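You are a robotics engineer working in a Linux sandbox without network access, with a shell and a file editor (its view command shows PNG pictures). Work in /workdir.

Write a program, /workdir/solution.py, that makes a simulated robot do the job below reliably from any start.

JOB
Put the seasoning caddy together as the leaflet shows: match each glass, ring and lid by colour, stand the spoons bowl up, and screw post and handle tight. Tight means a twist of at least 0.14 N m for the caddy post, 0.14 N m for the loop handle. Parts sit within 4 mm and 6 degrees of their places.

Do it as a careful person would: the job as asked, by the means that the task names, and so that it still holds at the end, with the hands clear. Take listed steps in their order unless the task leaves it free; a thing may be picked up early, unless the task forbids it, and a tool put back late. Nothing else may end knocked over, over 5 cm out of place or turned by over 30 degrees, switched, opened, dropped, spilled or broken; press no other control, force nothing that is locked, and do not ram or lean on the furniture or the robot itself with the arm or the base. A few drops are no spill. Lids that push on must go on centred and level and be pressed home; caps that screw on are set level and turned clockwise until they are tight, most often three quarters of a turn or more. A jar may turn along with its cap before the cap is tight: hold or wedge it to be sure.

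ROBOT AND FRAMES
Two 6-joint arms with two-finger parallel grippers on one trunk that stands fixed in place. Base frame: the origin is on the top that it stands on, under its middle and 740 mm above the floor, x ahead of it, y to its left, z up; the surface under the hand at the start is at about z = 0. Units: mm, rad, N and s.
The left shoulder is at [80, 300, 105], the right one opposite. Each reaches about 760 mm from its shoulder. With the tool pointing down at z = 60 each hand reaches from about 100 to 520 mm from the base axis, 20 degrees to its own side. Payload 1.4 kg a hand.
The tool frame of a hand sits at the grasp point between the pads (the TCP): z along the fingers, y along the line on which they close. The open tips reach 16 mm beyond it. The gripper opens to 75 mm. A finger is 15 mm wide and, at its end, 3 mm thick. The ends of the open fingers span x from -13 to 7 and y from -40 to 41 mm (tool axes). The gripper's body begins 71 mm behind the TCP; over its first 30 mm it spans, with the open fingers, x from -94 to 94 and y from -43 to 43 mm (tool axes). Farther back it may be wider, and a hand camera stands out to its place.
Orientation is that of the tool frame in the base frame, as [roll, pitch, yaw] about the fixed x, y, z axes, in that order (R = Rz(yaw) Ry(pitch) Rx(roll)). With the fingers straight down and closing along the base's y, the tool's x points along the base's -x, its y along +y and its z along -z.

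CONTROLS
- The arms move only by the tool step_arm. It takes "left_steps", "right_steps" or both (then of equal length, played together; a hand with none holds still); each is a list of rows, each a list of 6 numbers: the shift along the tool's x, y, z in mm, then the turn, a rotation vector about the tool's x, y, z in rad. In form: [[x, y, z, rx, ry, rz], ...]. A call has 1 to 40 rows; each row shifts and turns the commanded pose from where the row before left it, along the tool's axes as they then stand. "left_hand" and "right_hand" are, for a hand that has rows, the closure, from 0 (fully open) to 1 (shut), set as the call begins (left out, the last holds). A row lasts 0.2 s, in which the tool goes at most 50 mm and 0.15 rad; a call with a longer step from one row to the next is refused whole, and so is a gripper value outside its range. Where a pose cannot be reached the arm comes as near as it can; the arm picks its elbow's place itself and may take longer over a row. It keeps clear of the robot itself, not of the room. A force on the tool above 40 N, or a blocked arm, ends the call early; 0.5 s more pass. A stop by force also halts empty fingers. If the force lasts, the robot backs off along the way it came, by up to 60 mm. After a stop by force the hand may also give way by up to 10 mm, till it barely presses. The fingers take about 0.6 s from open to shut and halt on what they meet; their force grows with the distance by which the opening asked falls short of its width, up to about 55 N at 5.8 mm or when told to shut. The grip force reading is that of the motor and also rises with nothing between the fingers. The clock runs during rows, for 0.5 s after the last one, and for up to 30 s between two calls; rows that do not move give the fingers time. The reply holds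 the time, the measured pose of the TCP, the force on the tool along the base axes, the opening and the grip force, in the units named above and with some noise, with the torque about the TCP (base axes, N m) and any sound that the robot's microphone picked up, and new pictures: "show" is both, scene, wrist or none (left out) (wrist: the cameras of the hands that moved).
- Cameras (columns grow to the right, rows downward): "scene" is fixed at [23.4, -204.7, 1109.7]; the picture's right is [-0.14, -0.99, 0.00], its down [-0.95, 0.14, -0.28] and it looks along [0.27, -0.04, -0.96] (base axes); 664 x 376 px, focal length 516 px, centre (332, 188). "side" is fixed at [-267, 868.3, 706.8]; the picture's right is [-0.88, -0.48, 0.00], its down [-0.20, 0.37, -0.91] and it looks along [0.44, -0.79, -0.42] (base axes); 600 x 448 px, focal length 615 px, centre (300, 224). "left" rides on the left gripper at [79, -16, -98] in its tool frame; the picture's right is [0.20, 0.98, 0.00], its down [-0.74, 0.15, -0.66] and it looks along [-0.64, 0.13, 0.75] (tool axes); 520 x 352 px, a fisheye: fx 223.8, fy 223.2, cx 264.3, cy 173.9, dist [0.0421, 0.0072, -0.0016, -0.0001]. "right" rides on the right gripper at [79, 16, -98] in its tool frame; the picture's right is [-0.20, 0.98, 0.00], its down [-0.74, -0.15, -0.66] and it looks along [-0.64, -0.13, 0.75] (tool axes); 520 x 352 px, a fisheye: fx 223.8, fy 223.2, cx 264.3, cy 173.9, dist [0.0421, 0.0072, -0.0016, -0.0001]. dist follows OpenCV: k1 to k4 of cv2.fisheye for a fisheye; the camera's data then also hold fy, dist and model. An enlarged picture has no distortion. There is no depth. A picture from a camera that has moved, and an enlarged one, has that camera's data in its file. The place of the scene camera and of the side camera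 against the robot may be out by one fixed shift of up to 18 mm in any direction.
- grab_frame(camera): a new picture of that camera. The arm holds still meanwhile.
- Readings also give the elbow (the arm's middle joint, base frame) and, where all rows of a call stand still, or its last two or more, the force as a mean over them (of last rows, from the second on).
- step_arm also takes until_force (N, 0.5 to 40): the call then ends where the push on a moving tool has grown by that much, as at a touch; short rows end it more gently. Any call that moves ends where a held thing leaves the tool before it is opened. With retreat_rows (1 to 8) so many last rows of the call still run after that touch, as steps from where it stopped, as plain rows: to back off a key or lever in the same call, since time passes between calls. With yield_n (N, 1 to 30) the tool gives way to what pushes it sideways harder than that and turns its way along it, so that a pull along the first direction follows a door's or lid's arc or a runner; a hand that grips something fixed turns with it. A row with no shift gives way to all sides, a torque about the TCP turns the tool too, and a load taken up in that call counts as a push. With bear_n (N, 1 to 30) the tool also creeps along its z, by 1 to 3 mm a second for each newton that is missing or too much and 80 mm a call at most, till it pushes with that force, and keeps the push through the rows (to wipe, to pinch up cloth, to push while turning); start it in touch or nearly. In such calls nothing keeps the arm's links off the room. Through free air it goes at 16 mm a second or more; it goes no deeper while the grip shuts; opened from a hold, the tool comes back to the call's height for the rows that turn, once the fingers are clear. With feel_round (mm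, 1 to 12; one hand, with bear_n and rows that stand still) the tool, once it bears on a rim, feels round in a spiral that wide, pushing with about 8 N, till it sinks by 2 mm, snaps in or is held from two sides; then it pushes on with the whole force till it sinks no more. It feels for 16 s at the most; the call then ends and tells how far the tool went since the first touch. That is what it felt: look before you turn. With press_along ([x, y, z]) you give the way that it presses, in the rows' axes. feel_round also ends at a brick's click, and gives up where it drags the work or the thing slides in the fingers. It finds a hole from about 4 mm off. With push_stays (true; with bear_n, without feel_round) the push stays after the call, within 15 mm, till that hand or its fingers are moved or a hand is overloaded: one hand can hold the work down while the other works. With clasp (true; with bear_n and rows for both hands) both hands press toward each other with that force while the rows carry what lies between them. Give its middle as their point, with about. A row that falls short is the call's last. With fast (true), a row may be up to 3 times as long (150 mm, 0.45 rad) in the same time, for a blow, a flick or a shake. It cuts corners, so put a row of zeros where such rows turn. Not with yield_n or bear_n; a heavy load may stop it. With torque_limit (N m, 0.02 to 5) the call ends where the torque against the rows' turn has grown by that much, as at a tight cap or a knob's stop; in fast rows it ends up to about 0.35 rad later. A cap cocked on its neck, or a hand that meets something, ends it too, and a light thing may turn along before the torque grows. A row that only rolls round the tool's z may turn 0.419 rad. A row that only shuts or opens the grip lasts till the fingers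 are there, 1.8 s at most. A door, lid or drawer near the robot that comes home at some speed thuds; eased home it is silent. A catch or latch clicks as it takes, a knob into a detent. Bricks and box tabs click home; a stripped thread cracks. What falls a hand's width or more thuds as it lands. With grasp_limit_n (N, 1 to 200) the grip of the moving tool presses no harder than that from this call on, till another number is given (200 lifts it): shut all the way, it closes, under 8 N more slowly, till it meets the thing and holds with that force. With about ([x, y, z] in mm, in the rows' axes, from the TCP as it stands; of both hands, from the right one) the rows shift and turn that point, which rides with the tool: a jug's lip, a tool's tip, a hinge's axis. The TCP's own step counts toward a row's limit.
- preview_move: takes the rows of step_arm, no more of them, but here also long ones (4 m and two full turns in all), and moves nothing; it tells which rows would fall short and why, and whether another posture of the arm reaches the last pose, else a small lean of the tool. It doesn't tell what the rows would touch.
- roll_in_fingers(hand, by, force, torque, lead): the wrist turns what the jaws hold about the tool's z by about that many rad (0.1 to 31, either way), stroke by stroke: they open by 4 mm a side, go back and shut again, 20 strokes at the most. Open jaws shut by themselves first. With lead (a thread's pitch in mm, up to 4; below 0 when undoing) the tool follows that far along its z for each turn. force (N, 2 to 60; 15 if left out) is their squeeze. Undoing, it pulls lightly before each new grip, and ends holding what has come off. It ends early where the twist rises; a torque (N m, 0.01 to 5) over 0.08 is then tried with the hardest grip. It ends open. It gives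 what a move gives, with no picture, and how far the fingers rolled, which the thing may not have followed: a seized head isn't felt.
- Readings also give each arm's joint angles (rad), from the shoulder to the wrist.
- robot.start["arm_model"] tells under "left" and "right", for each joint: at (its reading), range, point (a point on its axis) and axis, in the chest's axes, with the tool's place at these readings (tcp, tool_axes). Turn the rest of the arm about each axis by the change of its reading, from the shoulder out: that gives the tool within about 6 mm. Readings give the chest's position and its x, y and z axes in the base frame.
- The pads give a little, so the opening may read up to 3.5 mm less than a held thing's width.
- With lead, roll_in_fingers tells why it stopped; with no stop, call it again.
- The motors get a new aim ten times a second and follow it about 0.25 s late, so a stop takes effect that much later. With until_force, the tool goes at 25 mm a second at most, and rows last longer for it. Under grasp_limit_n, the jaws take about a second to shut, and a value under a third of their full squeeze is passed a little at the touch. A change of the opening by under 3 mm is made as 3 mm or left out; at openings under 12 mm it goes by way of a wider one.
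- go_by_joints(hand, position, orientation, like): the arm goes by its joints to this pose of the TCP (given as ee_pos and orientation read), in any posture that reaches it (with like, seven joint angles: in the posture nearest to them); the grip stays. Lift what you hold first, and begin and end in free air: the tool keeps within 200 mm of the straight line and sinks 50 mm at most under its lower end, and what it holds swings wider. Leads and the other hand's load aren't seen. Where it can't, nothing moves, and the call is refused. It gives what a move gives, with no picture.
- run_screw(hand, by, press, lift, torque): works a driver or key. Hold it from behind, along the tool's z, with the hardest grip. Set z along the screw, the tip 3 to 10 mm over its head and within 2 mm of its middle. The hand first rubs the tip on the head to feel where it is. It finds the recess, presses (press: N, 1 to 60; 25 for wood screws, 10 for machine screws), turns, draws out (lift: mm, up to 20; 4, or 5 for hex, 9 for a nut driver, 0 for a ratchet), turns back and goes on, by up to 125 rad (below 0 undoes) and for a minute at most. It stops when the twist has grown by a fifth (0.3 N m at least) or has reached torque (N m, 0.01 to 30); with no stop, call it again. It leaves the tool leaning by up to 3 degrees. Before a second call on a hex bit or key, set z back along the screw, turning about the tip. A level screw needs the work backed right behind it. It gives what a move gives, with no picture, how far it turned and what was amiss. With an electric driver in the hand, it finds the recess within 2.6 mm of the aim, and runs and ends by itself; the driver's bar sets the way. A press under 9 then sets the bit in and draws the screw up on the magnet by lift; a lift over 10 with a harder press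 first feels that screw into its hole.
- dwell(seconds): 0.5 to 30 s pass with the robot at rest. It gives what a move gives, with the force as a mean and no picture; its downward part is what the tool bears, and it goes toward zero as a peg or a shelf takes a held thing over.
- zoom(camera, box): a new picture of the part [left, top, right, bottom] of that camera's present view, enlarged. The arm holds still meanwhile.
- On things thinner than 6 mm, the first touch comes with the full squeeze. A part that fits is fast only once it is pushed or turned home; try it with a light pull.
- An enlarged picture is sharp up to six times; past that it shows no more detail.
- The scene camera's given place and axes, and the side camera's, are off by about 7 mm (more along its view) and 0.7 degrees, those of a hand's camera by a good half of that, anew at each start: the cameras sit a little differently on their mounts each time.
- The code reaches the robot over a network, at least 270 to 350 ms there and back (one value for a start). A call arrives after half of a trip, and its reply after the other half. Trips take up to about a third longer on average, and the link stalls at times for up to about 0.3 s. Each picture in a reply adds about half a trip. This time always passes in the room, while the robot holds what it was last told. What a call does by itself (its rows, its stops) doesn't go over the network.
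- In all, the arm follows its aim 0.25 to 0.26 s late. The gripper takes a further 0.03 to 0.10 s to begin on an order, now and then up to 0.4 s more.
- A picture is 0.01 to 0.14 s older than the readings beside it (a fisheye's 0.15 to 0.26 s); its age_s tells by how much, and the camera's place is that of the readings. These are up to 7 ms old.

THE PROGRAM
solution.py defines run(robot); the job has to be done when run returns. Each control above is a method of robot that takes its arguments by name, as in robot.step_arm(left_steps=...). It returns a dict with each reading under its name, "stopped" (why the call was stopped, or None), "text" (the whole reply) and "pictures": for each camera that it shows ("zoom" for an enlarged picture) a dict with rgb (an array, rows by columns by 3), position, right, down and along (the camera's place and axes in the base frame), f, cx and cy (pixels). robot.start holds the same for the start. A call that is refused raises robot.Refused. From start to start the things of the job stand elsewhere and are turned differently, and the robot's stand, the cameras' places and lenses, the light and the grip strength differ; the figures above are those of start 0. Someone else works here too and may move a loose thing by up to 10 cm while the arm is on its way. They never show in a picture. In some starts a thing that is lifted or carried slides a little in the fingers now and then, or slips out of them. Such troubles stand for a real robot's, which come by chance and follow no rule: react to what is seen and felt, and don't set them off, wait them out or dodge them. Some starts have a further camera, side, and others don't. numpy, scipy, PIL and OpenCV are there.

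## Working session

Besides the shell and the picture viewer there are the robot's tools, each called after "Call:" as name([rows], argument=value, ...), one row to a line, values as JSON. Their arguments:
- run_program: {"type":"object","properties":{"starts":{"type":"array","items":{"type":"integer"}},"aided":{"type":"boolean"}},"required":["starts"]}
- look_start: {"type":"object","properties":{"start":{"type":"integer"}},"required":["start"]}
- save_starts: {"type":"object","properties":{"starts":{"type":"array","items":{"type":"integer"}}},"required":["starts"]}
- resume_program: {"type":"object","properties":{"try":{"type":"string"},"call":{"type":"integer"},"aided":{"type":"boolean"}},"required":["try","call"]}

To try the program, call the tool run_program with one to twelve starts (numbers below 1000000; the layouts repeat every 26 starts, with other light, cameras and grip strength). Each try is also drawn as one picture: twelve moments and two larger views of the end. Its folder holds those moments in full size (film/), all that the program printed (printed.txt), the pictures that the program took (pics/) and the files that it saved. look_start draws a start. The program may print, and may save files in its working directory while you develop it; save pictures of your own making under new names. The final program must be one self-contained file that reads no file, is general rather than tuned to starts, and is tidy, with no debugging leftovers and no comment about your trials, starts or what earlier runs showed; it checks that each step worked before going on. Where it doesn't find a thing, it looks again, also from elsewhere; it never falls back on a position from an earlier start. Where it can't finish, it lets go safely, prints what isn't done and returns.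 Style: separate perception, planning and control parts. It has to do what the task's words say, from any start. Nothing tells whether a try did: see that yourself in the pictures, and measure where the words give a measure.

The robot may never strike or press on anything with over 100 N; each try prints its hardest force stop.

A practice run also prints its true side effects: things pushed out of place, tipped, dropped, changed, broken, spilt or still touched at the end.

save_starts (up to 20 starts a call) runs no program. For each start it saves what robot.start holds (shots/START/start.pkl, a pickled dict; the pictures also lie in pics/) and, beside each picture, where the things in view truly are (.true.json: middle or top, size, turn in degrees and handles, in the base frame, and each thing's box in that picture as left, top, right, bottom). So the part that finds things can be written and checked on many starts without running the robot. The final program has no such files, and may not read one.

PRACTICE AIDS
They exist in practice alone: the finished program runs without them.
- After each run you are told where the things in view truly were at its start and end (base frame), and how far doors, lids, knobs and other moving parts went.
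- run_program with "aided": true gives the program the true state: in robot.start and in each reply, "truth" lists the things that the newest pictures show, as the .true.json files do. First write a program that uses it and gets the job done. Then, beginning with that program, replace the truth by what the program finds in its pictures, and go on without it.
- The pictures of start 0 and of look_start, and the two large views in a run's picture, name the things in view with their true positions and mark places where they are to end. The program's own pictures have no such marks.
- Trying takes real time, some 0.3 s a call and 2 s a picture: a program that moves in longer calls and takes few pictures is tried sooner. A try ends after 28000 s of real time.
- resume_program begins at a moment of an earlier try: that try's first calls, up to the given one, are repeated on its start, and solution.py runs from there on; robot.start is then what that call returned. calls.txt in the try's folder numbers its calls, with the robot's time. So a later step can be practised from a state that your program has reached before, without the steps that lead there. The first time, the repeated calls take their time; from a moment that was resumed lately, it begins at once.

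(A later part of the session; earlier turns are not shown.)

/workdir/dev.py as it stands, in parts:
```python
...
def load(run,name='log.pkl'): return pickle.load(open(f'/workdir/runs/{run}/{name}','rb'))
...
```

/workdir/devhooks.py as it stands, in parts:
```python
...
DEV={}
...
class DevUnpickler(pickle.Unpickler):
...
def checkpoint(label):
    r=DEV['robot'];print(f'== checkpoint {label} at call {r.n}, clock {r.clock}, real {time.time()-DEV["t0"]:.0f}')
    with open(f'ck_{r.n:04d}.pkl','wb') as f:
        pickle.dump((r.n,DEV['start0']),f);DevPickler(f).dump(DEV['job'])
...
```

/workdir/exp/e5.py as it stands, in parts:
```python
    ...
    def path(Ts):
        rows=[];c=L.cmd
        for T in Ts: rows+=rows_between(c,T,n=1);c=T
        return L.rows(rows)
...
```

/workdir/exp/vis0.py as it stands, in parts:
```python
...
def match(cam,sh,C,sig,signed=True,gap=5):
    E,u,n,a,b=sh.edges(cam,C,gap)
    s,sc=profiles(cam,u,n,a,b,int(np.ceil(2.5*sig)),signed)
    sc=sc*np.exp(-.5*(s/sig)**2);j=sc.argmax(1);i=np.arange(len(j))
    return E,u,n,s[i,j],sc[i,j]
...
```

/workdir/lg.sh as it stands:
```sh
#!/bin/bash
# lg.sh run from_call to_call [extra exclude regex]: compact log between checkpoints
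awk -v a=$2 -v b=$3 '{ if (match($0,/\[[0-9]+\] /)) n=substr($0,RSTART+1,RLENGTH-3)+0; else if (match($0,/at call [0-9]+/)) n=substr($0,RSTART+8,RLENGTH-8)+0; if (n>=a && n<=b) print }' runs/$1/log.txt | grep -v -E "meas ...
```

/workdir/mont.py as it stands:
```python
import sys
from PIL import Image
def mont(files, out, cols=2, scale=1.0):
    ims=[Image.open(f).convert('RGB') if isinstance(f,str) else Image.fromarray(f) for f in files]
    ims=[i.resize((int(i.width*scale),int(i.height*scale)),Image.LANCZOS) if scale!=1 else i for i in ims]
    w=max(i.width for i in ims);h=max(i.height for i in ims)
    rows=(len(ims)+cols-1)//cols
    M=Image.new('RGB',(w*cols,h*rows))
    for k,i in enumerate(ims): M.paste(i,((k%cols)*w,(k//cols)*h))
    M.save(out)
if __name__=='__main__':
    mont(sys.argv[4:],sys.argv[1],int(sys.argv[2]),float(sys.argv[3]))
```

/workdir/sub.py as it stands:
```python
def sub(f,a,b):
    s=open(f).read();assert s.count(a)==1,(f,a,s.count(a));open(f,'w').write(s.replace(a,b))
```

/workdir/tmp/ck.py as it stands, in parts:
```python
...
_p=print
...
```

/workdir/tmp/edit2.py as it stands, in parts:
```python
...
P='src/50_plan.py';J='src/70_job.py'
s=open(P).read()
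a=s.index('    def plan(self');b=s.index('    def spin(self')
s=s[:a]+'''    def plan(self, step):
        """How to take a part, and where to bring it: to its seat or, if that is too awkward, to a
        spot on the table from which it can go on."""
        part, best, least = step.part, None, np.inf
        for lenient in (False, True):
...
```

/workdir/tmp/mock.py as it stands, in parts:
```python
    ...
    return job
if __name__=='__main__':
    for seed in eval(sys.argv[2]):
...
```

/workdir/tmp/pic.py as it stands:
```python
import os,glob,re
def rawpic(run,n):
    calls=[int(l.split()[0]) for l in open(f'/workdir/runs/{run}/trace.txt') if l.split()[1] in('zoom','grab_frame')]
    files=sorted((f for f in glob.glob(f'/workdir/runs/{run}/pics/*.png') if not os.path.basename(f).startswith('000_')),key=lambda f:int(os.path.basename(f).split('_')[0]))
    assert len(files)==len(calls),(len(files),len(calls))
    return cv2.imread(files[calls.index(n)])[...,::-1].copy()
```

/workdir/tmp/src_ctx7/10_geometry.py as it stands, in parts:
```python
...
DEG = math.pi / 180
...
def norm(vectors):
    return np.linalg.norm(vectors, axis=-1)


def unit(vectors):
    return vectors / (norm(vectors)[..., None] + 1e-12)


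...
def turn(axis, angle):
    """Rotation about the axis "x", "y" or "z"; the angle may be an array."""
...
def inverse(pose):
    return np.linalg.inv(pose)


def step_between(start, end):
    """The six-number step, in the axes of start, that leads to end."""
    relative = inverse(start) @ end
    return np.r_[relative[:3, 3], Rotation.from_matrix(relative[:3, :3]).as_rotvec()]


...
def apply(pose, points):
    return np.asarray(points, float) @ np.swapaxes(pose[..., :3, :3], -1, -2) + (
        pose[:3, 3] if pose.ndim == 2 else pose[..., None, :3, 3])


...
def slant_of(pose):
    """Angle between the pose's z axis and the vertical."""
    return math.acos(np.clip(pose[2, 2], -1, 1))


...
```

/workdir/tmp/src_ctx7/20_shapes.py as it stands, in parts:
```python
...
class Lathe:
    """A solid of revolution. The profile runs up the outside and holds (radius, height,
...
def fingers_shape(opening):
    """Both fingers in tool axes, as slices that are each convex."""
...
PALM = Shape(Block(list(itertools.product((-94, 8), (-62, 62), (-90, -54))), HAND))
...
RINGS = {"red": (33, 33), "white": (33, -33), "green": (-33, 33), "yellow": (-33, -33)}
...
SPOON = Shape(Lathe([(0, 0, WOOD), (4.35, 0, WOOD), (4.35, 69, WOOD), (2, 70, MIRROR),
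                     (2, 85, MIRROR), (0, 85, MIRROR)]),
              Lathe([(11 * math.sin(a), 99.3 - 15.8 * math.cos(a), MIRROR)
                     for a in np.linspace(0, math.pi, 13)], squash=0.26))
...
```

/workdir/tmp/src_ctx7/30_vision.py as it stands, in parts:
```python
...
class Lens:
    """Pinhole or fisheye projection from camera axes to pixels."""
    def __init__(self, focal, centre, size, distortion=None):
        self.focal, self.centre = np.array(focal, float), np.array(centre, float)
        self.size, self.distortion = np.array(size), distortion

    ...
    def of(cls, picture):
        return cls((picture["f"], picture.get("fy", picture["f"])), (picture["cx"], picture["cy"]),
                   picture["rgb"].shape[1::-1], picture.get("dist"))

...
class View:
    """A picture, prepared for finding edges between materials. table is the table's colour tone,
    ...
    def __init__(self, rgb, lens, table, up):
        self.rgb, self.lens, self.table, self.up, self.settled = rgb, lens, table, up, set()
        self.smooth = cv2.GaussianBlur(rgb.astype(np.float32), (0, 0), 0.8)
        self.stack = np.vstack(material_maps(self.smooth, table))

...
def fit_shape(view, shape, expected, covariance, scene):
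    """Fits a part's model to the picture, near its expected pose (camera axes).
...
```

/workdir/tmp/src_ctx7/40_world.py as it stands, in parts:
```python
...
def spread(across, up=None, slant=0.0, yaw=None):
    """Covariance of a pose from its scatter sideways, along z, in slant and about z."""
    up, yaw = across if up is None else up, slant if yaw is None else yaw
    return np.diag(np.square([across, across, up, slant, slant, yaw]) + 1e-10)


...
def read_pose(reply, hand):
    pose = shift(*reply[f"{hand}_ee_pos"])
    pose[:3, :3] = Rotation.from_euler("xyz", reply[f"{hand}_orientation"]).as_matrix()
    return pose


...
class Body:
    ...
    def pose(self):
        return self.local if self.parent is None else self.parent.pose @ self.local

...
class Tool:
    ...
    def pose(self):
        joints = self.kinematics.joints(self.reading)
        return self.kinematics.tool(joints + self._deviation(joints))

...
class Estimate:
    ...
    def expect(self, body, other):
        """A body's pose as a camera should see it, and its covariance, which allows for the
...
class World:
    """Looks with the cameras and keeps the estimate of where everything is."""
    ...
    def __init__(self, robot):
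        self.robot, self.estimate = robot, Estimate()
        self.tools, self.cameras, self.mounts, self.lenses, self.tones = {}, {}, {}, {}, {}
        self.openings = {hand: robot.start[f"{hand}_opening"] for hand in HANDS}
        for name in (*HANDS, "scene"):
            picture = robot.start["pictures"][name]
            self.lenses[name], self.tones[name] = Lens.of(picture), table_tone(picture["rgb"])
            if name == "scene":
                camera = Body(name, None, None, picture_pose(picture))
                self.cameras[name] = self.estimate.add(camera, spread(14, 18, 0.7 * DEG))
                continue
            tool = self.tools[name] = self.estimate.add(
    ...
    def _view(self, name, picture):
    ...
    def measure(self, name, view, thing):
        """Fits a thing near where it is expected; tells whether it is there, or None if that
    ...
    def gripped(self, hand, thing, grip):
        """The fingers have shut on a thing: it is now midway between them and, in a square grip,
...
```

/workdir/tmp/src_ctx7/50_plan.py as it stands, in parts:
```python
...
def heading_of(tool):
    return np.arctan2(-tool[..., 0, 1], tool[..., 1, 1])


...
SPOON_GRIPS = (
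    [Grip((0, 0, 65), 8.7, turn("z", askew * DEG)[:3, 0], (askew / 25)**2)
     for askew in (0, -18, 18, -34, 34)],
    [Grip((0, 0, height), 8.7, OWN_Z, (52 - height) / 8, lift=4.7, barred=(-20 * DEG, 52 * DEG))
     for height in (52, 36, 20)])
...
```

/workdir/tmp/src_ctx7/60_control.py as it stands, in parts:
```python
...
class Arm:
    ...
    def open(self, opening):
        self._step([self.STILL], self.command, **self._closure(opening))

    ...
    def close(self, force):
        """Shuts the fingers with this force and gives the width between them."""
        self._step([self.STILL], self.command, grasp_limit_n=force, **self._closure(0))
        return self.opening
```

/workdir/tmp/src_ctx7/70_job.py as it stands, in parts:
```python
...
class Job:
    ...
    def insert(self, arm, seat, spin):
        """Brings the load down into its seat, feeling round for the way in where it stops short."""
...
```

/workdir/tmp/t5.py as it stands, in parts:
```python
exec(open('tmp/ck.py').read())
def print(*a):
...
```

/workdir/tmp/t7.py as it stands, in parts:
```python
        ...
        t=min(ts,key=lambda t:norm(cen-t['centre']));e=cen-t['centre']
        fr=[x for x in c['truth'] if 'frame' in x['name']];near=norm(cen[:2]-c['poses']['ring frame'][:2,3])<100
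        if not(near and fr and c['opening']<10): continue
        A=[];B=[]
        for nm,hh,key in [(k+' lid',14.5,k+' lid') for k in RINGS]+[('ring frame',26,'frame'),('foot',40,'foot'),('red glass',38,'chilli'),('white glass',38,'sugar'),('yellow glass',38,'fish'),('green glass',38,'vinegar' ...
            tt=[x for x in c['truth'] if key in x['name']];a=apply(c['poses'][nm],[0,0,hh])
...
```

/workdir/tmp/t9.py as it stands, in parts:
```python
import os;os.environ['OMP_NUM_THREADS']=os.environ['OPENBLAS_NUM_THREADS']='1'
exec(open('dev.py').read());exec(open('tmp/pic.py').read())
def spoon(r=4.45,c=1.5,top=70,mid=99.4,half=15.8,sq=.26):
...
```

```bash
cd /workdir && cat tmp/ck.py; cat runs/024_start4/pics/772_zoom.json | head -c 600; echo; cat > tmp/t10.py <<'EOF'
"""replays the looks of spoon steps; prints the error at the last look before pressing"""
exec(open('tmp/ck.py').read());exec(open('tmp/pic.py').read())
import re,json,functools
def print(*a): pass
cv2.imwrite=lambda *a:None
World.measure=[c.cell_contents for c in World.measure.__closure__ if callable(c.cell_contents)][0]
@functools.cache
def files(run):
    calls=[int(l.split()[0]) for l in open(f'/workdir/runs/{run}/trace.txt') if l.split()[1] in('zoom','grab_frame')]
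    fs=sorted((f for f in glob.glob(f'/workdir/runs/{run}/pics/*.png') if not os.path.basename(f).startswith('000_')),key=lambda f:int(os.path.basename(f).split('_')[0]))
    return dict(zip(calls,fs))
def picture(run,n):
    f=files(run)[n];p=json.load(open(f[:-3]+'json'));p['rgb']=cv2.imread(f)[...,::-1].copy();return p
def steps(run):
    out={};g=open(f'/workdir/runs/{run}/steps.pkl','rb')
    while True:
        try: s=pickle.load(g);out[s['n']]=s
        except EOFError: return out
def aligned(w,thing,half,truth,key):
    cen=apply(thing.pose,[0,0,half]);t=min((t for t in truth if key in t['name']),key=lambda t:norm(cen-t['centre']));A=[];B=[];P={t.name:t.pose for t in w.things}
    for nm,hh,key in [(k+' lid',14.5,k+' lid') for k in RINGS]+[('ring frame',26,'frame'),('foot',40,'foot'),('red glass',38,'chilli'),('white glass',38,'sugar'),('yellow glass',38,'fish'),('green glass',38,'vinegar'),('loop handle',39,'handle')]:
        tt=[x for x in truth if key in x['name']];a=apply(P[nm],[0,0,hh])
        if tt and norm(a[:2]-cen[:2])<160: A.append(a);B.append(tt[0]['centre'])
    A=np.array(A);B=np.array(B,float);Rr=Rotation.align_vectors(B-B.mean(0),A-A.mean(0))[0].as_matrix()
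    return Rr@(cen-A.mean(0))+B.mean(0)-t['centre']
def episodes():
    for f in sorted(glob.glob('/workdir/runs/02[134]_*/log.txt')):
        run=f.split('/')[-2];L=open(f).read().split('== checkpoint ')
        if not os.path.exists(f'/workdir/runs/{run}/steps.pkl'): continue
        for part in L:
            m=re.match(r'\d+ spoon \d at call (\d+)',part)
            if m and 'pressed' in part and 'Trouble' not in part.split('pressed')[0] and '65)' in part.split('\n')[1]:
                ns=sorted({int(x) for x in re.findall(r'\[(\d+)\] measure',part.split('pressed')[0])});yield run,int(m[1]),ns[:-1]
def replay(run,n0,ns,verbose=False):
    DEV.clear();DEV['robot']=None;g=open(f'/workdir/runs/{run}/ck_{n0:04d}.pkl','rb');n,DEV['start0']=pickle.load(g);job=DevUnpickler.__call__ if 0 else None
    job=DEV['job']=DevUnpickler(g).load();w=job.world;cs=pickle.load(open(f'/workdir/runs/{run}/cases.pkl','rb'));S=steps(run);T={t.name:t for t in w.things}
    spoon=None
    for n in range(n0+1,ns[-1]+1):
        if n in S:
            h=S[n]['hand'];w.tools[h].reading=read_pose(S[n]['reply'],h);w.openings[h]=S[n]['reply'][h+'_opening']
            if 'grasp_limit_n' in S[n]['kw']: w.gripped(h,spoon,SPOON_GRIPS[0][0])
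        if n in ns:
            here=[c for c in cs if c['n']==n];v=w._view(here[0]['cam'],picture(run,n));spoon=T[here[-1]['name']] if 'spoon' in here[-1]['name'] else spoon
            for c in here: w.measure(c['cam'],v,T[c['name']])
    h=here[0]['cam'];e=turn('z',-heading_of(w.tools[h].pose))[:3,:3]@aligned(w,spoon,57.5,here[0]['truth'],'spoon')
    cov=w.estimate.expect(spoon,w.frame)[1];rel=inverse(w.frame.pose)@spoon.pose
    return np.r_[e,math.sqrt(cov[0,0]+cov[1,1]),rel[:2,3]]
def study(label):
    out=np.array([replay(*e) for e in episodes()]);_p(label,len(out),'mean',out[:,:4].mean(0),'sd',out[:,:3].std(0),'\n  ',out[:,0].round(1),flush=True)
if __name__=='__main__':
    exec(sys.argv[1] if len(sys.argv)>1 else '');study(sys.argv[1:])
EOF
time python3 tmp/t10.py
```

```text
import os;os.environ['OMP_NUM_THREADS']=os.environ['OPENBLAS_NUM_THREADS']='1'
exec(open('dev.py').read())
_p=print
exec(open('devhooks.py').read());print=_p
def loadck(f):
    DEV.clear();DEV['robot']=None;g=open(f,'rb');n,DEV['start0']=pickle.load(g);DEV['job']=DevUnpickler(g).load();return DEV['job']
{"position": [328.6, -357.2, 177.9], "right": [0.9765, 0.1822, 0.1156], "down": [-0.0639, -0.2675, 0.9614], "along": [0.2061, -0.9462, -0.2495], "f": 193.9, "cx": 415.8, "cy": 415.8, "age_s": 0.184}
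[] 16 mean [ 1.31 -0.29 -0.66  0.68] sd [0.92 0.36 1.06] 
   [0.4 0.8 1.5 0.7 0.8 1.4 0.4 0.  0.4 2.2 1.3 2.7 2.8 1.  3.1 1.2]
real	1m3.474s
user	1m3.911s
sys	0m1.377s
```

```bash
cd /workdir && python3 - <<'EOF'
import sys;sys.path.insert(0,'/workdir')
from sub import sub
sub('tmp/t10.py',"""            m=re.match(r'\\d+ spoon \\d at call (\\d+)',part)
            if m and 'pressed' in part and 'Trouble' not in part.split('pressed')[0] and '65)' in part.split('\\n')[1]:
                ns=sorted({int(x) for x in re.findall(r'\\[(\\d+)\\] measure',part.split('pressed')[0])});yield run,int(m[1]),ns[:-1]""",
"""            m=re.match(r'(?:\\d+|dropped) spoon \\d at call (\\d+)',part);before=part.split('pressed')[0]
            if m and 'pressed' in part and '(0, 0, 65)' in before and before.count('pick ')==1 and 'Trouble' not in before.split('pick ')[1]:
                ns=sorted({int(x) for x in re.findall(r'\\[(\\d+)\\] measure',before.split('pick ')[1])})
                if 'dropped' not in m[0] or run=='024_start4': yield run,int(m[1]),ns[:-1]""")
sub('tmp/t10.py',"for c in here: w.measure(c['cam'],v,T[c['name']])","""for c in here:
                if not(SKIP and T[c['name']].held and len(here)>1): w.measure(c['cam'],v,T[c['name']])""")
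sub('tmp/t10.py',"def study(label):","""SKIP=False
def newspoon(r=4.35,c=1.5,top=70,mid=99.4,half=15.8,sq=.26):
    SPOON.__init__(Lathe([(0,0,WOOD),(r-c,0,WOOD),(r,c,WOOD),(r,top-c,WOOD),(r-c,top,WOOD),(1.85,top,MIRROR),(1.85,85,MIRROR),(0,85,MIRROR)]),
      Lathe([(11*math.sin(a),mid-half*math.cos(a),MIRROR) for a in np.linspace(0,math.pi,13)],squash=sq))
def swell(px,mm):
    src=open('/workdir/src/30_vision.py').read();src=src[src.index('def fit_shape'):src.index('def colour_agreement')]
    exec(src.replace('1 / 0.35**2',f'1/({px}**2+({mm}*view.lens.focal[0]/norm(apply(expected,shape.centre)))**2)'),globals())
def study(label):""")
EOF
(python3 tmp/t10.py "SKIP=True"; python3 tmp/t10.py "newspoon()";python3 tmp/t10.py "newspoon();swell(.35,.25)") > tmp/a.txt 2>&1 &
(python3 tmp/t10.py ""; python3 tmp/t10.py "SKIP=True;newspoon()";python3 tmp/t10.py "SKIP=True;newspoon();swell(.35,.25)") > tmp/b.txt 2>&1; wait; cat tmp/a.txt tmp/b.txt
```

```text
['SKIP=True'] 17 mean [ 1.34 -0.36 -1.02  0.56] sd [1.08 0.35 0.84] 
   [ 0.4  0.8  1.4  0.6 -0.7  1.3  0.6  0.1  0.4  2.4  2.5  1.6  3.   2.9  1.   3.1  1.3]
['newspoon()'] 17 mean [ 1.11 -0.28 -0.64  0.8 ] sd [1.05 0.37 1.07] 
   [0.2 0.3 0.9 0.  0.9 1.2 0.2 0.  0.1 2.5 2.5 0.4 3.3 2.6 0.5 2.3 1. ]
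['newspoon();swell(.35,.25)'] 17 mean [ 1.17 -0.27 -0.79  0.6 ] sd [1.21 0.41 1.2 ] 
   [ 0.1  0.4  1.1  0.2  0.8  1.1  0.3  0.5 -0.   2.7  3.   0.1  3.7  2.9  0.1  2.4  0.6]
[''] 17 mean [ 1.37 -0.31 -0.71  0.67] sd [0.93 0.36 1.04] 
   [0.4 0.8 1.5 0.7 0.8 1.4 0.4 0.  0.4 2.4 2.2 1.3 2.7 2.8 1.  3.1 1.2]
['SKIP=True;newspoon()'] 17 mean [ 1.11 -0.34 -1.2   0.62] sd [1.22 0.36 0.85] 
   [-0.1  0.5  0.8 -0.  -0.5  0.9 -0.   0.3  0.   2.6  2.9  0.8  3.4  2.9  0.6  2.6  1.2]
['SKIP=True;newspoon();swell(.35,.25)'] 17 mean [ 1.28 -0.34 -1.25  0.64] sd [1.29 0.4  0.91] 
   [ 0.1  0.6  1.1  0.1 -0.6  1.   0.1  0.3  0.5  2.8  3.   0.7  3.7  3.3  1.2  2.8  1. ]
```

```bash
cd /workdir && python3 - <<'EOF'
import sys;sys.path.insert(0,'/workdir')
from sub import sub
sub('tmp/t10.py',"""w.gripped(h,spoon,SPOON_GRIPS[0][0])
""","""w.gripped(h,spoon,SPOON_GRIPS[0][0]);H=[inhand(w,h,spoon)]
""")
sub('tmp/t10.py',"""    h=here[0]['cam'];e=""","""            if spoon is not None and spoon.held: H.append(inhand(w,h,spoon))
    if VERBOSE:
        e=aligned(w,spoon,57.5,here[0]['truth'],'spoon');true=H[-1][:3]-e@w.tools[h].pose[:3,:3];R=(turn('z',-heading_of(w.tools[h].pose))@w.tools[h].pose)[:3,:3]
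        _p(run,n,'pitch',np.array([x[3] for x in H[:2]+H[-1:]]).round(1),'err',*[(R@(x[:3]-true))[::2].round(1) for x in H[:3]+H[-1:]],'true',true.round(1),'mount',step_between(w.mounts[h],w.cameras[h].local)[:3].round(1))
    h=here[0]['cam'];e=""")
sub('tmp/t10.py',"SKIP=False","""SKIP=VERBOSE=False
def inhand(w,h,s):
    L=w.cameras[h].local@inverse(w.cameras[h].pose)@s.pose;return np.r_[apply(L,[0,0,57.5]),math.atan2(L[0,2],-L[2,2])/DEG]""")
EOF
python3 tmp/t10.py "VERBOSE=True;newspoon()"
```

```text
023_start5 654 pitch [-27.4 -27.1 -26.1] err [-0.4 -1.9] [-0.1 -1.3] [-0.  -1.3] [0.2 0.4] true [ 3.7  0.  16. ] mount [ 0.5 -2.7  5.3]
023_start5 679 pitch [-24.  -23.  -22.9] err [-0.7 -2.6] [ 0.5 -1.2] [ 0.5 -1.2] [ 0.3 -0.9] true [ 3.2 -0.2 18.5] mount [ 0.6 -2.7  5.4]
023_start5 703 pitch [-28.4 -27.5 -28.4] err [-0.  -3.6] [ 0.8 -2.3] [ 0.8 -2. ] [ 0.9 -1.3] true [ 2.6  0.1 14.1] mount [ 0.5 -2.7  5.4]
023_start5 723 pitch [-30.2 -29.3 -29.3] err [-1.4 -2.9] [-0.  -0.6] [-0.  -0.5] [ 0.  -0.5] true [ 2.1  0.2 16.7] mount [ 0.6 -2.7  5.5]
023_start9 606 pitch [-11.9 -12.3 -10.8] err [-1.5 -0.4] [-0.6  0.6] [-0.6  0.8] [0.9 1.9] true [ 0.8  0.  19.4] mount [-3.1 -4.7 -2.9]
023_start9 637 pitch [-27.9 -28.  -28.6] err [ 0.7 -2. ] [ 0.9 -1.5] [ 0.9 -1.3] [1.2 0.4] true [ 3.   0.1 16.8] mount [-3.1 -4.7 -2.9]
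023_start9 659 pitch [-19.1 -17.8 -18.3] err [-0.8 -2. ] [-0.  -1.2] [ 0.2 -0.9] [ 0.2 -0.9] true [ 0.9 -0.  18.3] mount [-3.  -4.7 -2.9]
023_start9 685 pitch [-24.4 -23.2 -23.7] err [-0.6 -3.3] [ 0.2 -2.1] [ 0.3 -2. ] [ 0.  -1.2] true [ 1.6  0.8 16.1] mount [-2.9 -4.8 -2.7]
024_start4 733 pitch [-35.1 -35.2 -35.7] err [0.7 1. ] [0.  0.1] [-0.1  0.1] [0.1 0.3] true [ 6.9  0.7 18.8] mount [-3.6  3.   9.4]
024_start4 785 pitch [-24.6 -24.6 -24.7] err [ 2.3 -2.4] [ 2.6 -1.2] [ 2.5 -1.5] [ 2.5 -1.5] true [ 5.5  0.5 14.2] mount [-3.7  3.   9.5]
024_start4 952 pitch [-24.8 -24.3 -25. ] err [ 2.9 -3. ] [ 2.9 -2.6] [ 2.5 -2.8] [ 2.5 -3. ] true [ 7.1  0.3 14.8] mount [-3.7  2.9  9.4]
024_start7 895 pitch [-35.4 -35.4 -35.2] err [1.1 0.1] [ 0.8 -0. ] [0.6 0. ] [0.4 0.2] true [ 5.3 -0.3 17.2] mount [-2.   0.1  3.6]
024_start7 924 pitch [-29.3 -28.8 -28.8] err [ 3.4 -2.6] [ 3.4 -1.7] [ 3.4 -1.5] [ 3.3 -1.3] true [ 4.5  0.4 13.5] mount [-1.9  0.2  3.6]
024_start7 997 pitch [-23.8 -24.2 -24.8] err [ 2.6 -3. ] [ 2.9 -1.8] [ 2.7 -1.6] [ 2.6 -1.7] true [ 3.7  0.5 14.4] mount [-2.   0.2  3.7]
024_start8 738 pitch [-28.1 -29.1 -29.7] err [ 0.6 -1.5] [ 0.6 -0.5] [ 0.5 -0.4] [ 0.5 -0. ] true [ 3.   0.1 15.4] mount [-3.4 -4.9  3.7]
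024_start8 764 pitch [-34.5 -34.8 -35.3] err [ 3.  -1.9] [ 2.6 -1.7] [ 2.5 -1.4] [ 2.3 -0.9] true [ 6.3  0.8 13.4] mount [-3.4 -4.9  3.8]
024_start8 788 pitch [-19.5 -19.7 -19.4] err [ 0.5 -2. ] [ 1.2 -1.1] [ 1.3 -0.8] [ 1.  -0.9] true [ 5.  -0.  17.7] mount [-3.4 -4.8  3.8]
['VERBOSE=True;newspoon()'] 17 mean [ 1.11 -0.28 -0.64  0.8 ] sd [1.05 0.37 1.07] 
   [0.2 0.3 0.9 0.  0.9 1.2 0.2 0.  0.1 2.5 2.5 0.4 3.3 2.6 0.5 2.3 1. ]
```

```bash
cd /workdir && cat > tmp/t11.py <<'EOF'
exec(open('tmp/t10.py').read().split("if __name__")[0])
SH={t.name:t.shape for t in World(type('R',(),{'start':pickle.load(open('shots/0/start.pkl','rb'))})()).things}
for run,n in (('024_start4',785),('024_start7',924),('024_start7',997),('024_start8',788),('023_start5',679)):
    cs=[c for c in pickle.load(open(f'runs/{run}/cases.pkl','rb')) if c['n']==n];c=cs[-1];p=picture(run,n);v=View(p['rgb'],Lens.of(p),c['table'],c['camera'][2,:3]);W=c['camera'];tool=inverse(c['mount'])
    _p(run,n,'f',p['f'],'cam',W[:3,3]-c['poses']['foot'][:3,3],'heading %.0f'%(heading_of(W@tool)/DEG))
    for name in [k+' lid' for k in RINGS]+[k+' glass' for k in RINGS]+['ring frame','foot','loop handle','post',c['name']]:
        sc=[(fingers_shape(c['opening']),tool),(PALM,tool)]+[(SH[k],inverse(W)@P) for k,P in c['poses'].items() if k!=name]
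        P=c['poses'][name];f=fit_shape(v,SH[name],inverse(W)@P,spread(2.5,slant=.3*DEG),sc)
        if f.information is None or f.quality<.45: continue
        cen=SH[name].centre;d=apply(W@f.pose,cen)-apply(P,cen);s=apply(P,cen)-W[:3,3]
        _p('    %-12s q%.2f dist %3.0f along %5.1f'%(name,f.quality,norm(s),d@unit(s)),'perp',(d-unit(s)*(d@unit(s))).round(1),'slant %.1f'%(slant_of(P)/DEG))
EOF
python3 tmp/t11.py
```

```text
024_start4 785 f 180.9 cam [-97.47  22.13 189.32] heading 29
    red lid      q0.92 dist 160 along  -0.2 perp [-0.1  0.  -0.1] slant 0.5
    white lid    q0.84 dist 169 along  -0.4 perp [-0.   0.1 -0.1] slant 0.6
    green lid    q0.95 dist 110 along  -0.3 perp [0.1 0.  0.1] slant 0.6
    yellow lid   q0.93 dist 123 along   0.1 perp [-0.  0. -0.] slant 0.6
    red glass    q0.90 dist 187 along  -1.1 perp [0.7 0.5 0.7] slant 0.4
    white glass  q0.81 dist 194 along  -1.6 perp [ 1.6 -1.5  2.2] slant 0.4
    green glass  q0.86 dist 147 along  -2.5 perp [ 0.3 -0.2  0.1] slant 0.4
    yellow glass q0.72 dist 156 along  -1.2 perp [ 0.7  0.8 -0. ] slant 0.4
    ring frame   q0.82 dist 178 along  -0.1 perp [-0.   0.1 -0. ] slant 0.4
    foot         q1.00 dist 180 along  -2.1 perp [ 0.3 -0.2  0.2] slant 0.4
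    loop handle  q0.82 dist 106 along  -0.1 perp [ 0.  -0.2  0.2] slant 0.4
    post         q0.58 dist 134 along  -0.2 perp [0.1 0.  0.1] slant 0.8
    spoon 2      q0.89 dist 130 along  -1.5 perp [0.9 0.3 1.4] slant 0.2
024_start7 924 f 181.1 cam [-113.06   20.68  180.8 ] heading 28
    white lid    q1.00 dist 177 along   0.1 perp [-0.   0.1 -0.1] slant 0.5
    green lid    q0.95 dist 113 along   0.1 perp [-0.   0.1 -0. ] slant 0.5
    yellow lid   q0.93 dist 127 along   0.4 perp [-0.1 -0.  -0. ] slant 0.4
    red glass    q0.84 dist 191 along  -3.2 perp [-0.7 -2.1 -1.1] slant 0.5
    green glass  q0.88 dist 146 along  -1.0 perp [0.2 0.5 0.2] slant 0.5
    yellow glass q0.61 dist 158 along  -1.2 perp [0. 0. 0.] slant 0.5
    ring frame   q0.74 dist 181 along   0.1 perp [-0.2 -0.1 -0.1] slant 0.5
    foot         q0.98 dist 182 along  -1.8 perp [ 0.5 -0.2  0.5] slant 0.5
    loop handle  q0.89 dist 118 along  -0.7 perp [-0.1 -0.6  0.1] slant 1.0
    post         q0.84 dist 141 along  -0.2 perp [-0.1  1.2 -0.4] slant 0.6
    spoon 3      q0.78 dist 134 along   0.2 perp [-0.4 -0.1 -0.7] slant 0.3
024_start7 997 f 181.9 cam [-155.21  -72.39  188.46] heading 44
    white lid    q0.74 dist 216 along   0.8 perp [ 0.1 -0.5 -0.1] slant 0.6
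    green lid    q0.92 dist 182 along  -0.5 perp [ 0.  -0.1 -0.1] slant 0.5
    yellow lid   q0.96 dist 158 along  -0.9 perp [-0.  -0.  -0.1] slant 0.6
    green glass  q0.66 dist 205 along  -0.8 perp [-0.6 -0.  -0.5] slant 0.5
    yellow glass q0.90 dist 184 along  -5.6 perp [-0.2 -0.7 -0.4] slant 0.5
    ring frame   q0.78 dist 226 along  -0.8 perp [-0.1 -0.1 -0.1] slant 0.5
    foot         q0.93 dist 227 along  -2.2 perp [0.9 0.5 1.2] slant 0.5
    loop handle  q0.89 dist 175 along   0.6 perp [-0.3  0.3 -0.6] slant 1.0
    post         q0.78 dist 194 along  -0.1 perp [-0.1 -0.3 -0.5] slant 0.6
    spoon 1      q0.72 dist 135 along  -0.8 perp [0.1 0.2 0.2] slant 0.2
024_start8 788 f 186.6 cam [-109.98  -59.45  196.63] heading 5
    red lid      q0.95 dist 195 along   0.4 perp [ 0.  -0.1 -0.1] slant 0.2
    white lid    q1.00 dist 175 along   2.1 perp [0.5 0.2 0.8] slant 0.3
    green lid    q0.92 dist 156 along  -0.0 perp [0. 0. 0.] slant 0.3
    yellow lid   q0.72 dist 128 along  -0.5 perp [-0.1 -0.2 -0.1] slant 0.1
    green glass  q0.76 dist 185 along  -1.0 perp [-0.2 -0.9 -0.7] slant 0.3
    yellow glass q0.59 dist 162 along  -9.1 perp [1.4 0.1 0.8] slant 0.3
    ring frame   q0.80 dist 200 along  -0.2 perp [-0.  -0.3 -0.1] slant 0.3
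    foot         q0.95 dist 200 along  -1.2 perp [0.4 0.4 0.5] slant 0.3
    loop handle  q0.85 dist 131 along  -0.0 perp [ 0.  -0.2 -0.3] slant 0.5
    post         q0.87 dist 158 along  -1.0 perp [-0.5 -0.6 -1. ] slant 0.1
    spoon 2      q0.70 dist 136 along  -0.4 perp [-0.3 -0.  -0.4] slant 0.2
023_start5 679 f 188.2 cam [-116.76   72.26  192.34] heading 4
    red lid      q1.00 dist 179 along   1.3 perp [-0.   0.2 -0.1] slant 0.5
    white lid    q0.72 dist 206 along   0.9 perp [-0.1 -0.3  0.2] slant 0.6
    green lid    q0.86 dist 129 along  -0.3 perp [-0.1  0.  -0.1] slant 0.7
    yellow lid   q0.94 dist 169 along  -0.2 perp [-0. -0. -0.] slant 0.5
    red glass    q0.60 dist 204 along   0.8 perp [-0.2  1.4 -0.6] slant 0.4
    green glass  q0.92 dist 162 along  -1.7 perp [ 0.1  0.3 -0. ] slant 0.4
    yellow glass q0.73 dist 195 along  -1.8 perp [ 0.4  1.2 -0.7] slant 0.4
    ring frame   q0.77 dist 204 along  -0.8 perp [-0.1  0.2 -0.1] slant 0.4
    foot         q0.99 dist 205 along  -1.5 perp [ 0.4 -0.4  0.5] slant 0.4
    loop handle  q0.93 dist 142 along   0.8 perp [-0.1 -0.  -0.2] slant 0.6
    post         q1.00 dist 166 along   0.3 perp [-0.4  0.1 -0.5] slant 0.6
    spoon 3      q0.83 dist 135 along  -0.2 perp [0.  0.  0.1] slant 0.2
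```

```bash
cd /workdir && python3 mont.py tmp/o.jpg 4 0.8 runs/024_start4/v07{69,71}.jpg runs/024_start7/v09{03,05}.jpg  runs/024_start7/v08{74,76}.jpg runs/024_start7/v09{83,85}.jpg; for a in "024_start7 871 882" "024_start7 900 912" "024_start7 980 991" "024_start4 767 777"; do W=150 ./lg.sh $a | grep -v "offset\|width\|checkp" | cut -c1-130; done
```

```text
pick spoon 4 right G(0, 0, 65),8.7 288 35 8.2
 [874] right spoon rack: q 0.97 d [-1.2 -0.1 -2.4] [0. -0. 0.9] m6 s0.2 
 [874] right spoon 4: q 0.72 d [1. 0.3 0.1] [0.7 0. -0.3] m0 s0.8 T[428 -371 63] y-72 t0 err[4. -4.8 -0.8]
 [876] right spoon rack: q 0.99 d [-0.4 0.5 -0.9] [-0.1 0.1 0.3] m2 s0.2 
 [876] right spoon 4: q 0.77 d [0.7 0.4 -0.1] [-0.1 0.1 -1.6] m3 s0.6 T[428 -371 63] y-72 t0 err[4.4 -4.7 -0.9]
grip error [0.34 1.86 -0.15 -0.01 0. 0.]
 [881] right spoon 4: q 0.94 d [-0.4 -0.6 0.] [0.3 0.8 -0.9] m1 s1.1 T[428 -371 100] y-73 t0 err[5.3 -3.8 -0.3]
 [900] right red lid: hid q 0.00 d [0. -0. -0.] [0. -0. 0.] m0 s32.0 T[499 -140 16] y-110 t138 err[41.1 -35.2 -69.8]
 [900] right white lid: q 0.92 d [-0.4 -0.6 -0.4] [-0. 0.2 -0.4] m0 s0.5 T[420 -19 100] y-84 t0 err[4.2 -0.6 -0.2]
 [900] right green lid: hid q 0.00 d [-0. 0. -0.] [-0. -0. -0.] m0 s0.4 T[349 42 100] y-112 t0 err[4.5 -0.1 0.5]
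 [900] right yellow lid: q 1.00 d [-0. -0.4 -0.6] [-0.1 0.1 0.1] m7 s1.9 T[354 -25 100] y-45 t0 err[3.4 1.2 0.4]
 [900] right ring frame: q 0.58 d [0. -0.2 0.2] [-0. 0. 0.1] m0 s0.5 T[384 10 42] y-87 t0 err[4.9 0.5 -0.2]
 [900] right foot: hid q 0.00 d [-0. -0. 0.] [0. 0. -0.] m0 s0.5 T[385 10 40] y-66 t0 err[4.4 -0. -0.2]
 [900] right spoon 4: q 0.85 d [-0.6 0.7 -0.1] [-0.6 -0.5 -1.] m2 s1.3 T[448 14 78] y63 t0 err[5.3 0.1 -2.1]
pick spoon 3 right G(0, 0, 65),8.7 288 30 7.1
 [903] right spoon rack: q 0.98 d [0. -1.6 -3.1] [-0.1 -0.1 -0.1] m8 s0.2 
 [903] right spoon 3: q 0.74 d [0.8 -0.8 0.1] [0.7 1.6 -3.1] m1 s1.9 T[371 -390 63] y-72 t0 err[3.4 -4.1 -0.8]
 [905] right spoon rack: q 0.99 d [0.6 0.1 -1.] [-0.2 0. 0.1] m2 s0.2 
 [905] right spoon 3: q 0.78 d [0.8 -0.1 0.2] [-0.2 -0. 0.3] m3 s1.7 T[371 -390 63] y-72 t0 err[3.9 -4.5 -0.8]
grip error [-0.29 2.95 0.91 -0.01 0. 0.01]
 [910] right spoon 3: q 0.77 d [-0.3 -0.7 1.6] [0.2 0.9 1.6] m4 s2.4 T[373 -390 102] y-71 t1 err[5.7 -3.3 0.9]
 [980] right red lid: NO q 0.05 0.26 d [-2.9 1.7 28.7] [-0.2 -0.3 -0.1] m11 s31.9 T[499 -140 16] y-110 t138 err[42.9 -36.1 -71.6]
 [980] right white lid: q 0.89 d [0.5 -1. -0.4] [-0.3 0.5 0.1] m5 s0.6 T[420 -19 100] y-84 t0 err[4.2 -1.4 -1.]
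 [980] right green lid: q 0.93 d [-0.7 -0.5 -0.4] [0.1 -0.1 0.1] m9 s0.5 T[349 42 100] y-112 t0 err[4. -1.4 -0.2]
 [980] right yellow lid: q 0.86 d [-0.4 -0.3 -0.] [0. 0.2 -0.] m4 s0.6 T[354 -25 100] y-45 t0 err[3.6 -1.2 -0.3]
 [980] right ring frame: q 0.72 d [-0.2 -0.1 -0.1] [0.1 -0.2 -0.] m2 s0.5 T[384 10 42] y-87 t0 err[4.2 -1.1 -0.2]
 [980] right foot: q 0.90 d [-0.1 0. -0.1] [0. 0. -0.] m0 s0.5 T[385 10 40] y-66 t0 err[3.8 -1.7 -0.2]
 [980] right spoon 2: q 0.69 d [0.2 0.5 -0.] [-0.7 0. -3.9] m1 s0.8 T[388 -54 78] y17 t0 err[4.1 -1.1 -1.4]
pick spoon 1 right G(0, 0, 65),8.7 289 25 7.1
 [983] right spoon rack: q 0.86 d [1.9 1.7 0.1] [-0. 0.4 -0.3] m6 s0.2 
 [983] right spoon 1: q 0.78 d [-2. -0.2 -0.1] [0.9 1.1 -4.1] m2 s1.6 T[258 -428 63] y-72 t0 err[1.6 -4. -0.8]
 [985] right spoon rack: q 0.98 d [0.8 -1.5 -3.3] [0. 0.8 -0.5] m18 s0.3 
 [985] right spoon 1: q 0.77 d [0.7 0.3 0.4] [-0.1 -0.7 0.5] m4 s1.0 T[258 -428 63] y-72 t0 err[2.3 -4.5 -0.6]
grip error [-0.15 -0.32 -0.1 -0. -0. 0.]
 [989] right spoon 1: q 0.80 d [-0.4 0.1 1.8] [0.2 -0. 0.3] m2 s0.7 T[257 -428 101] y-71 t1 err[4.1 -5. 1.4]
 [769] right spoon rack: q 0.99 d [1.3 -0.5 -3.5] [0.2 0.6 -0.1] m12 s0.1 
 [769] right spoon 2: q 0.78 d [-0.5 0.5 0.] [0.9 0.2 -2.1] m0 s1.0 T[246 -525 63] y-69 t0 err[-1.8 -2. -0.7]
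 [771] right spoon rack: q 0.99 d [0.6 -0.4 -0.5] [-0.1 0.3 0.1] m2 s0.1 
 [771] right spoon 2: q 0.72 d [0.3 0.1 0.3] [-0.1 -0.3 0.8] m1 s0.8 T[246 -525 63] y-69 t0 err[-1.7 -2.2 -0.6]
grip error [-0.55 -1.07 1.14 0. -0.01 0.01]
 [776] right spoon 2: q 0.83 d [-0.2 -0.5 1.6] [0.1 0.4 0.4] m2 s0.1 T[243 -525 102] y-69 t1 err[-1.8 -3.1 2.5]
```

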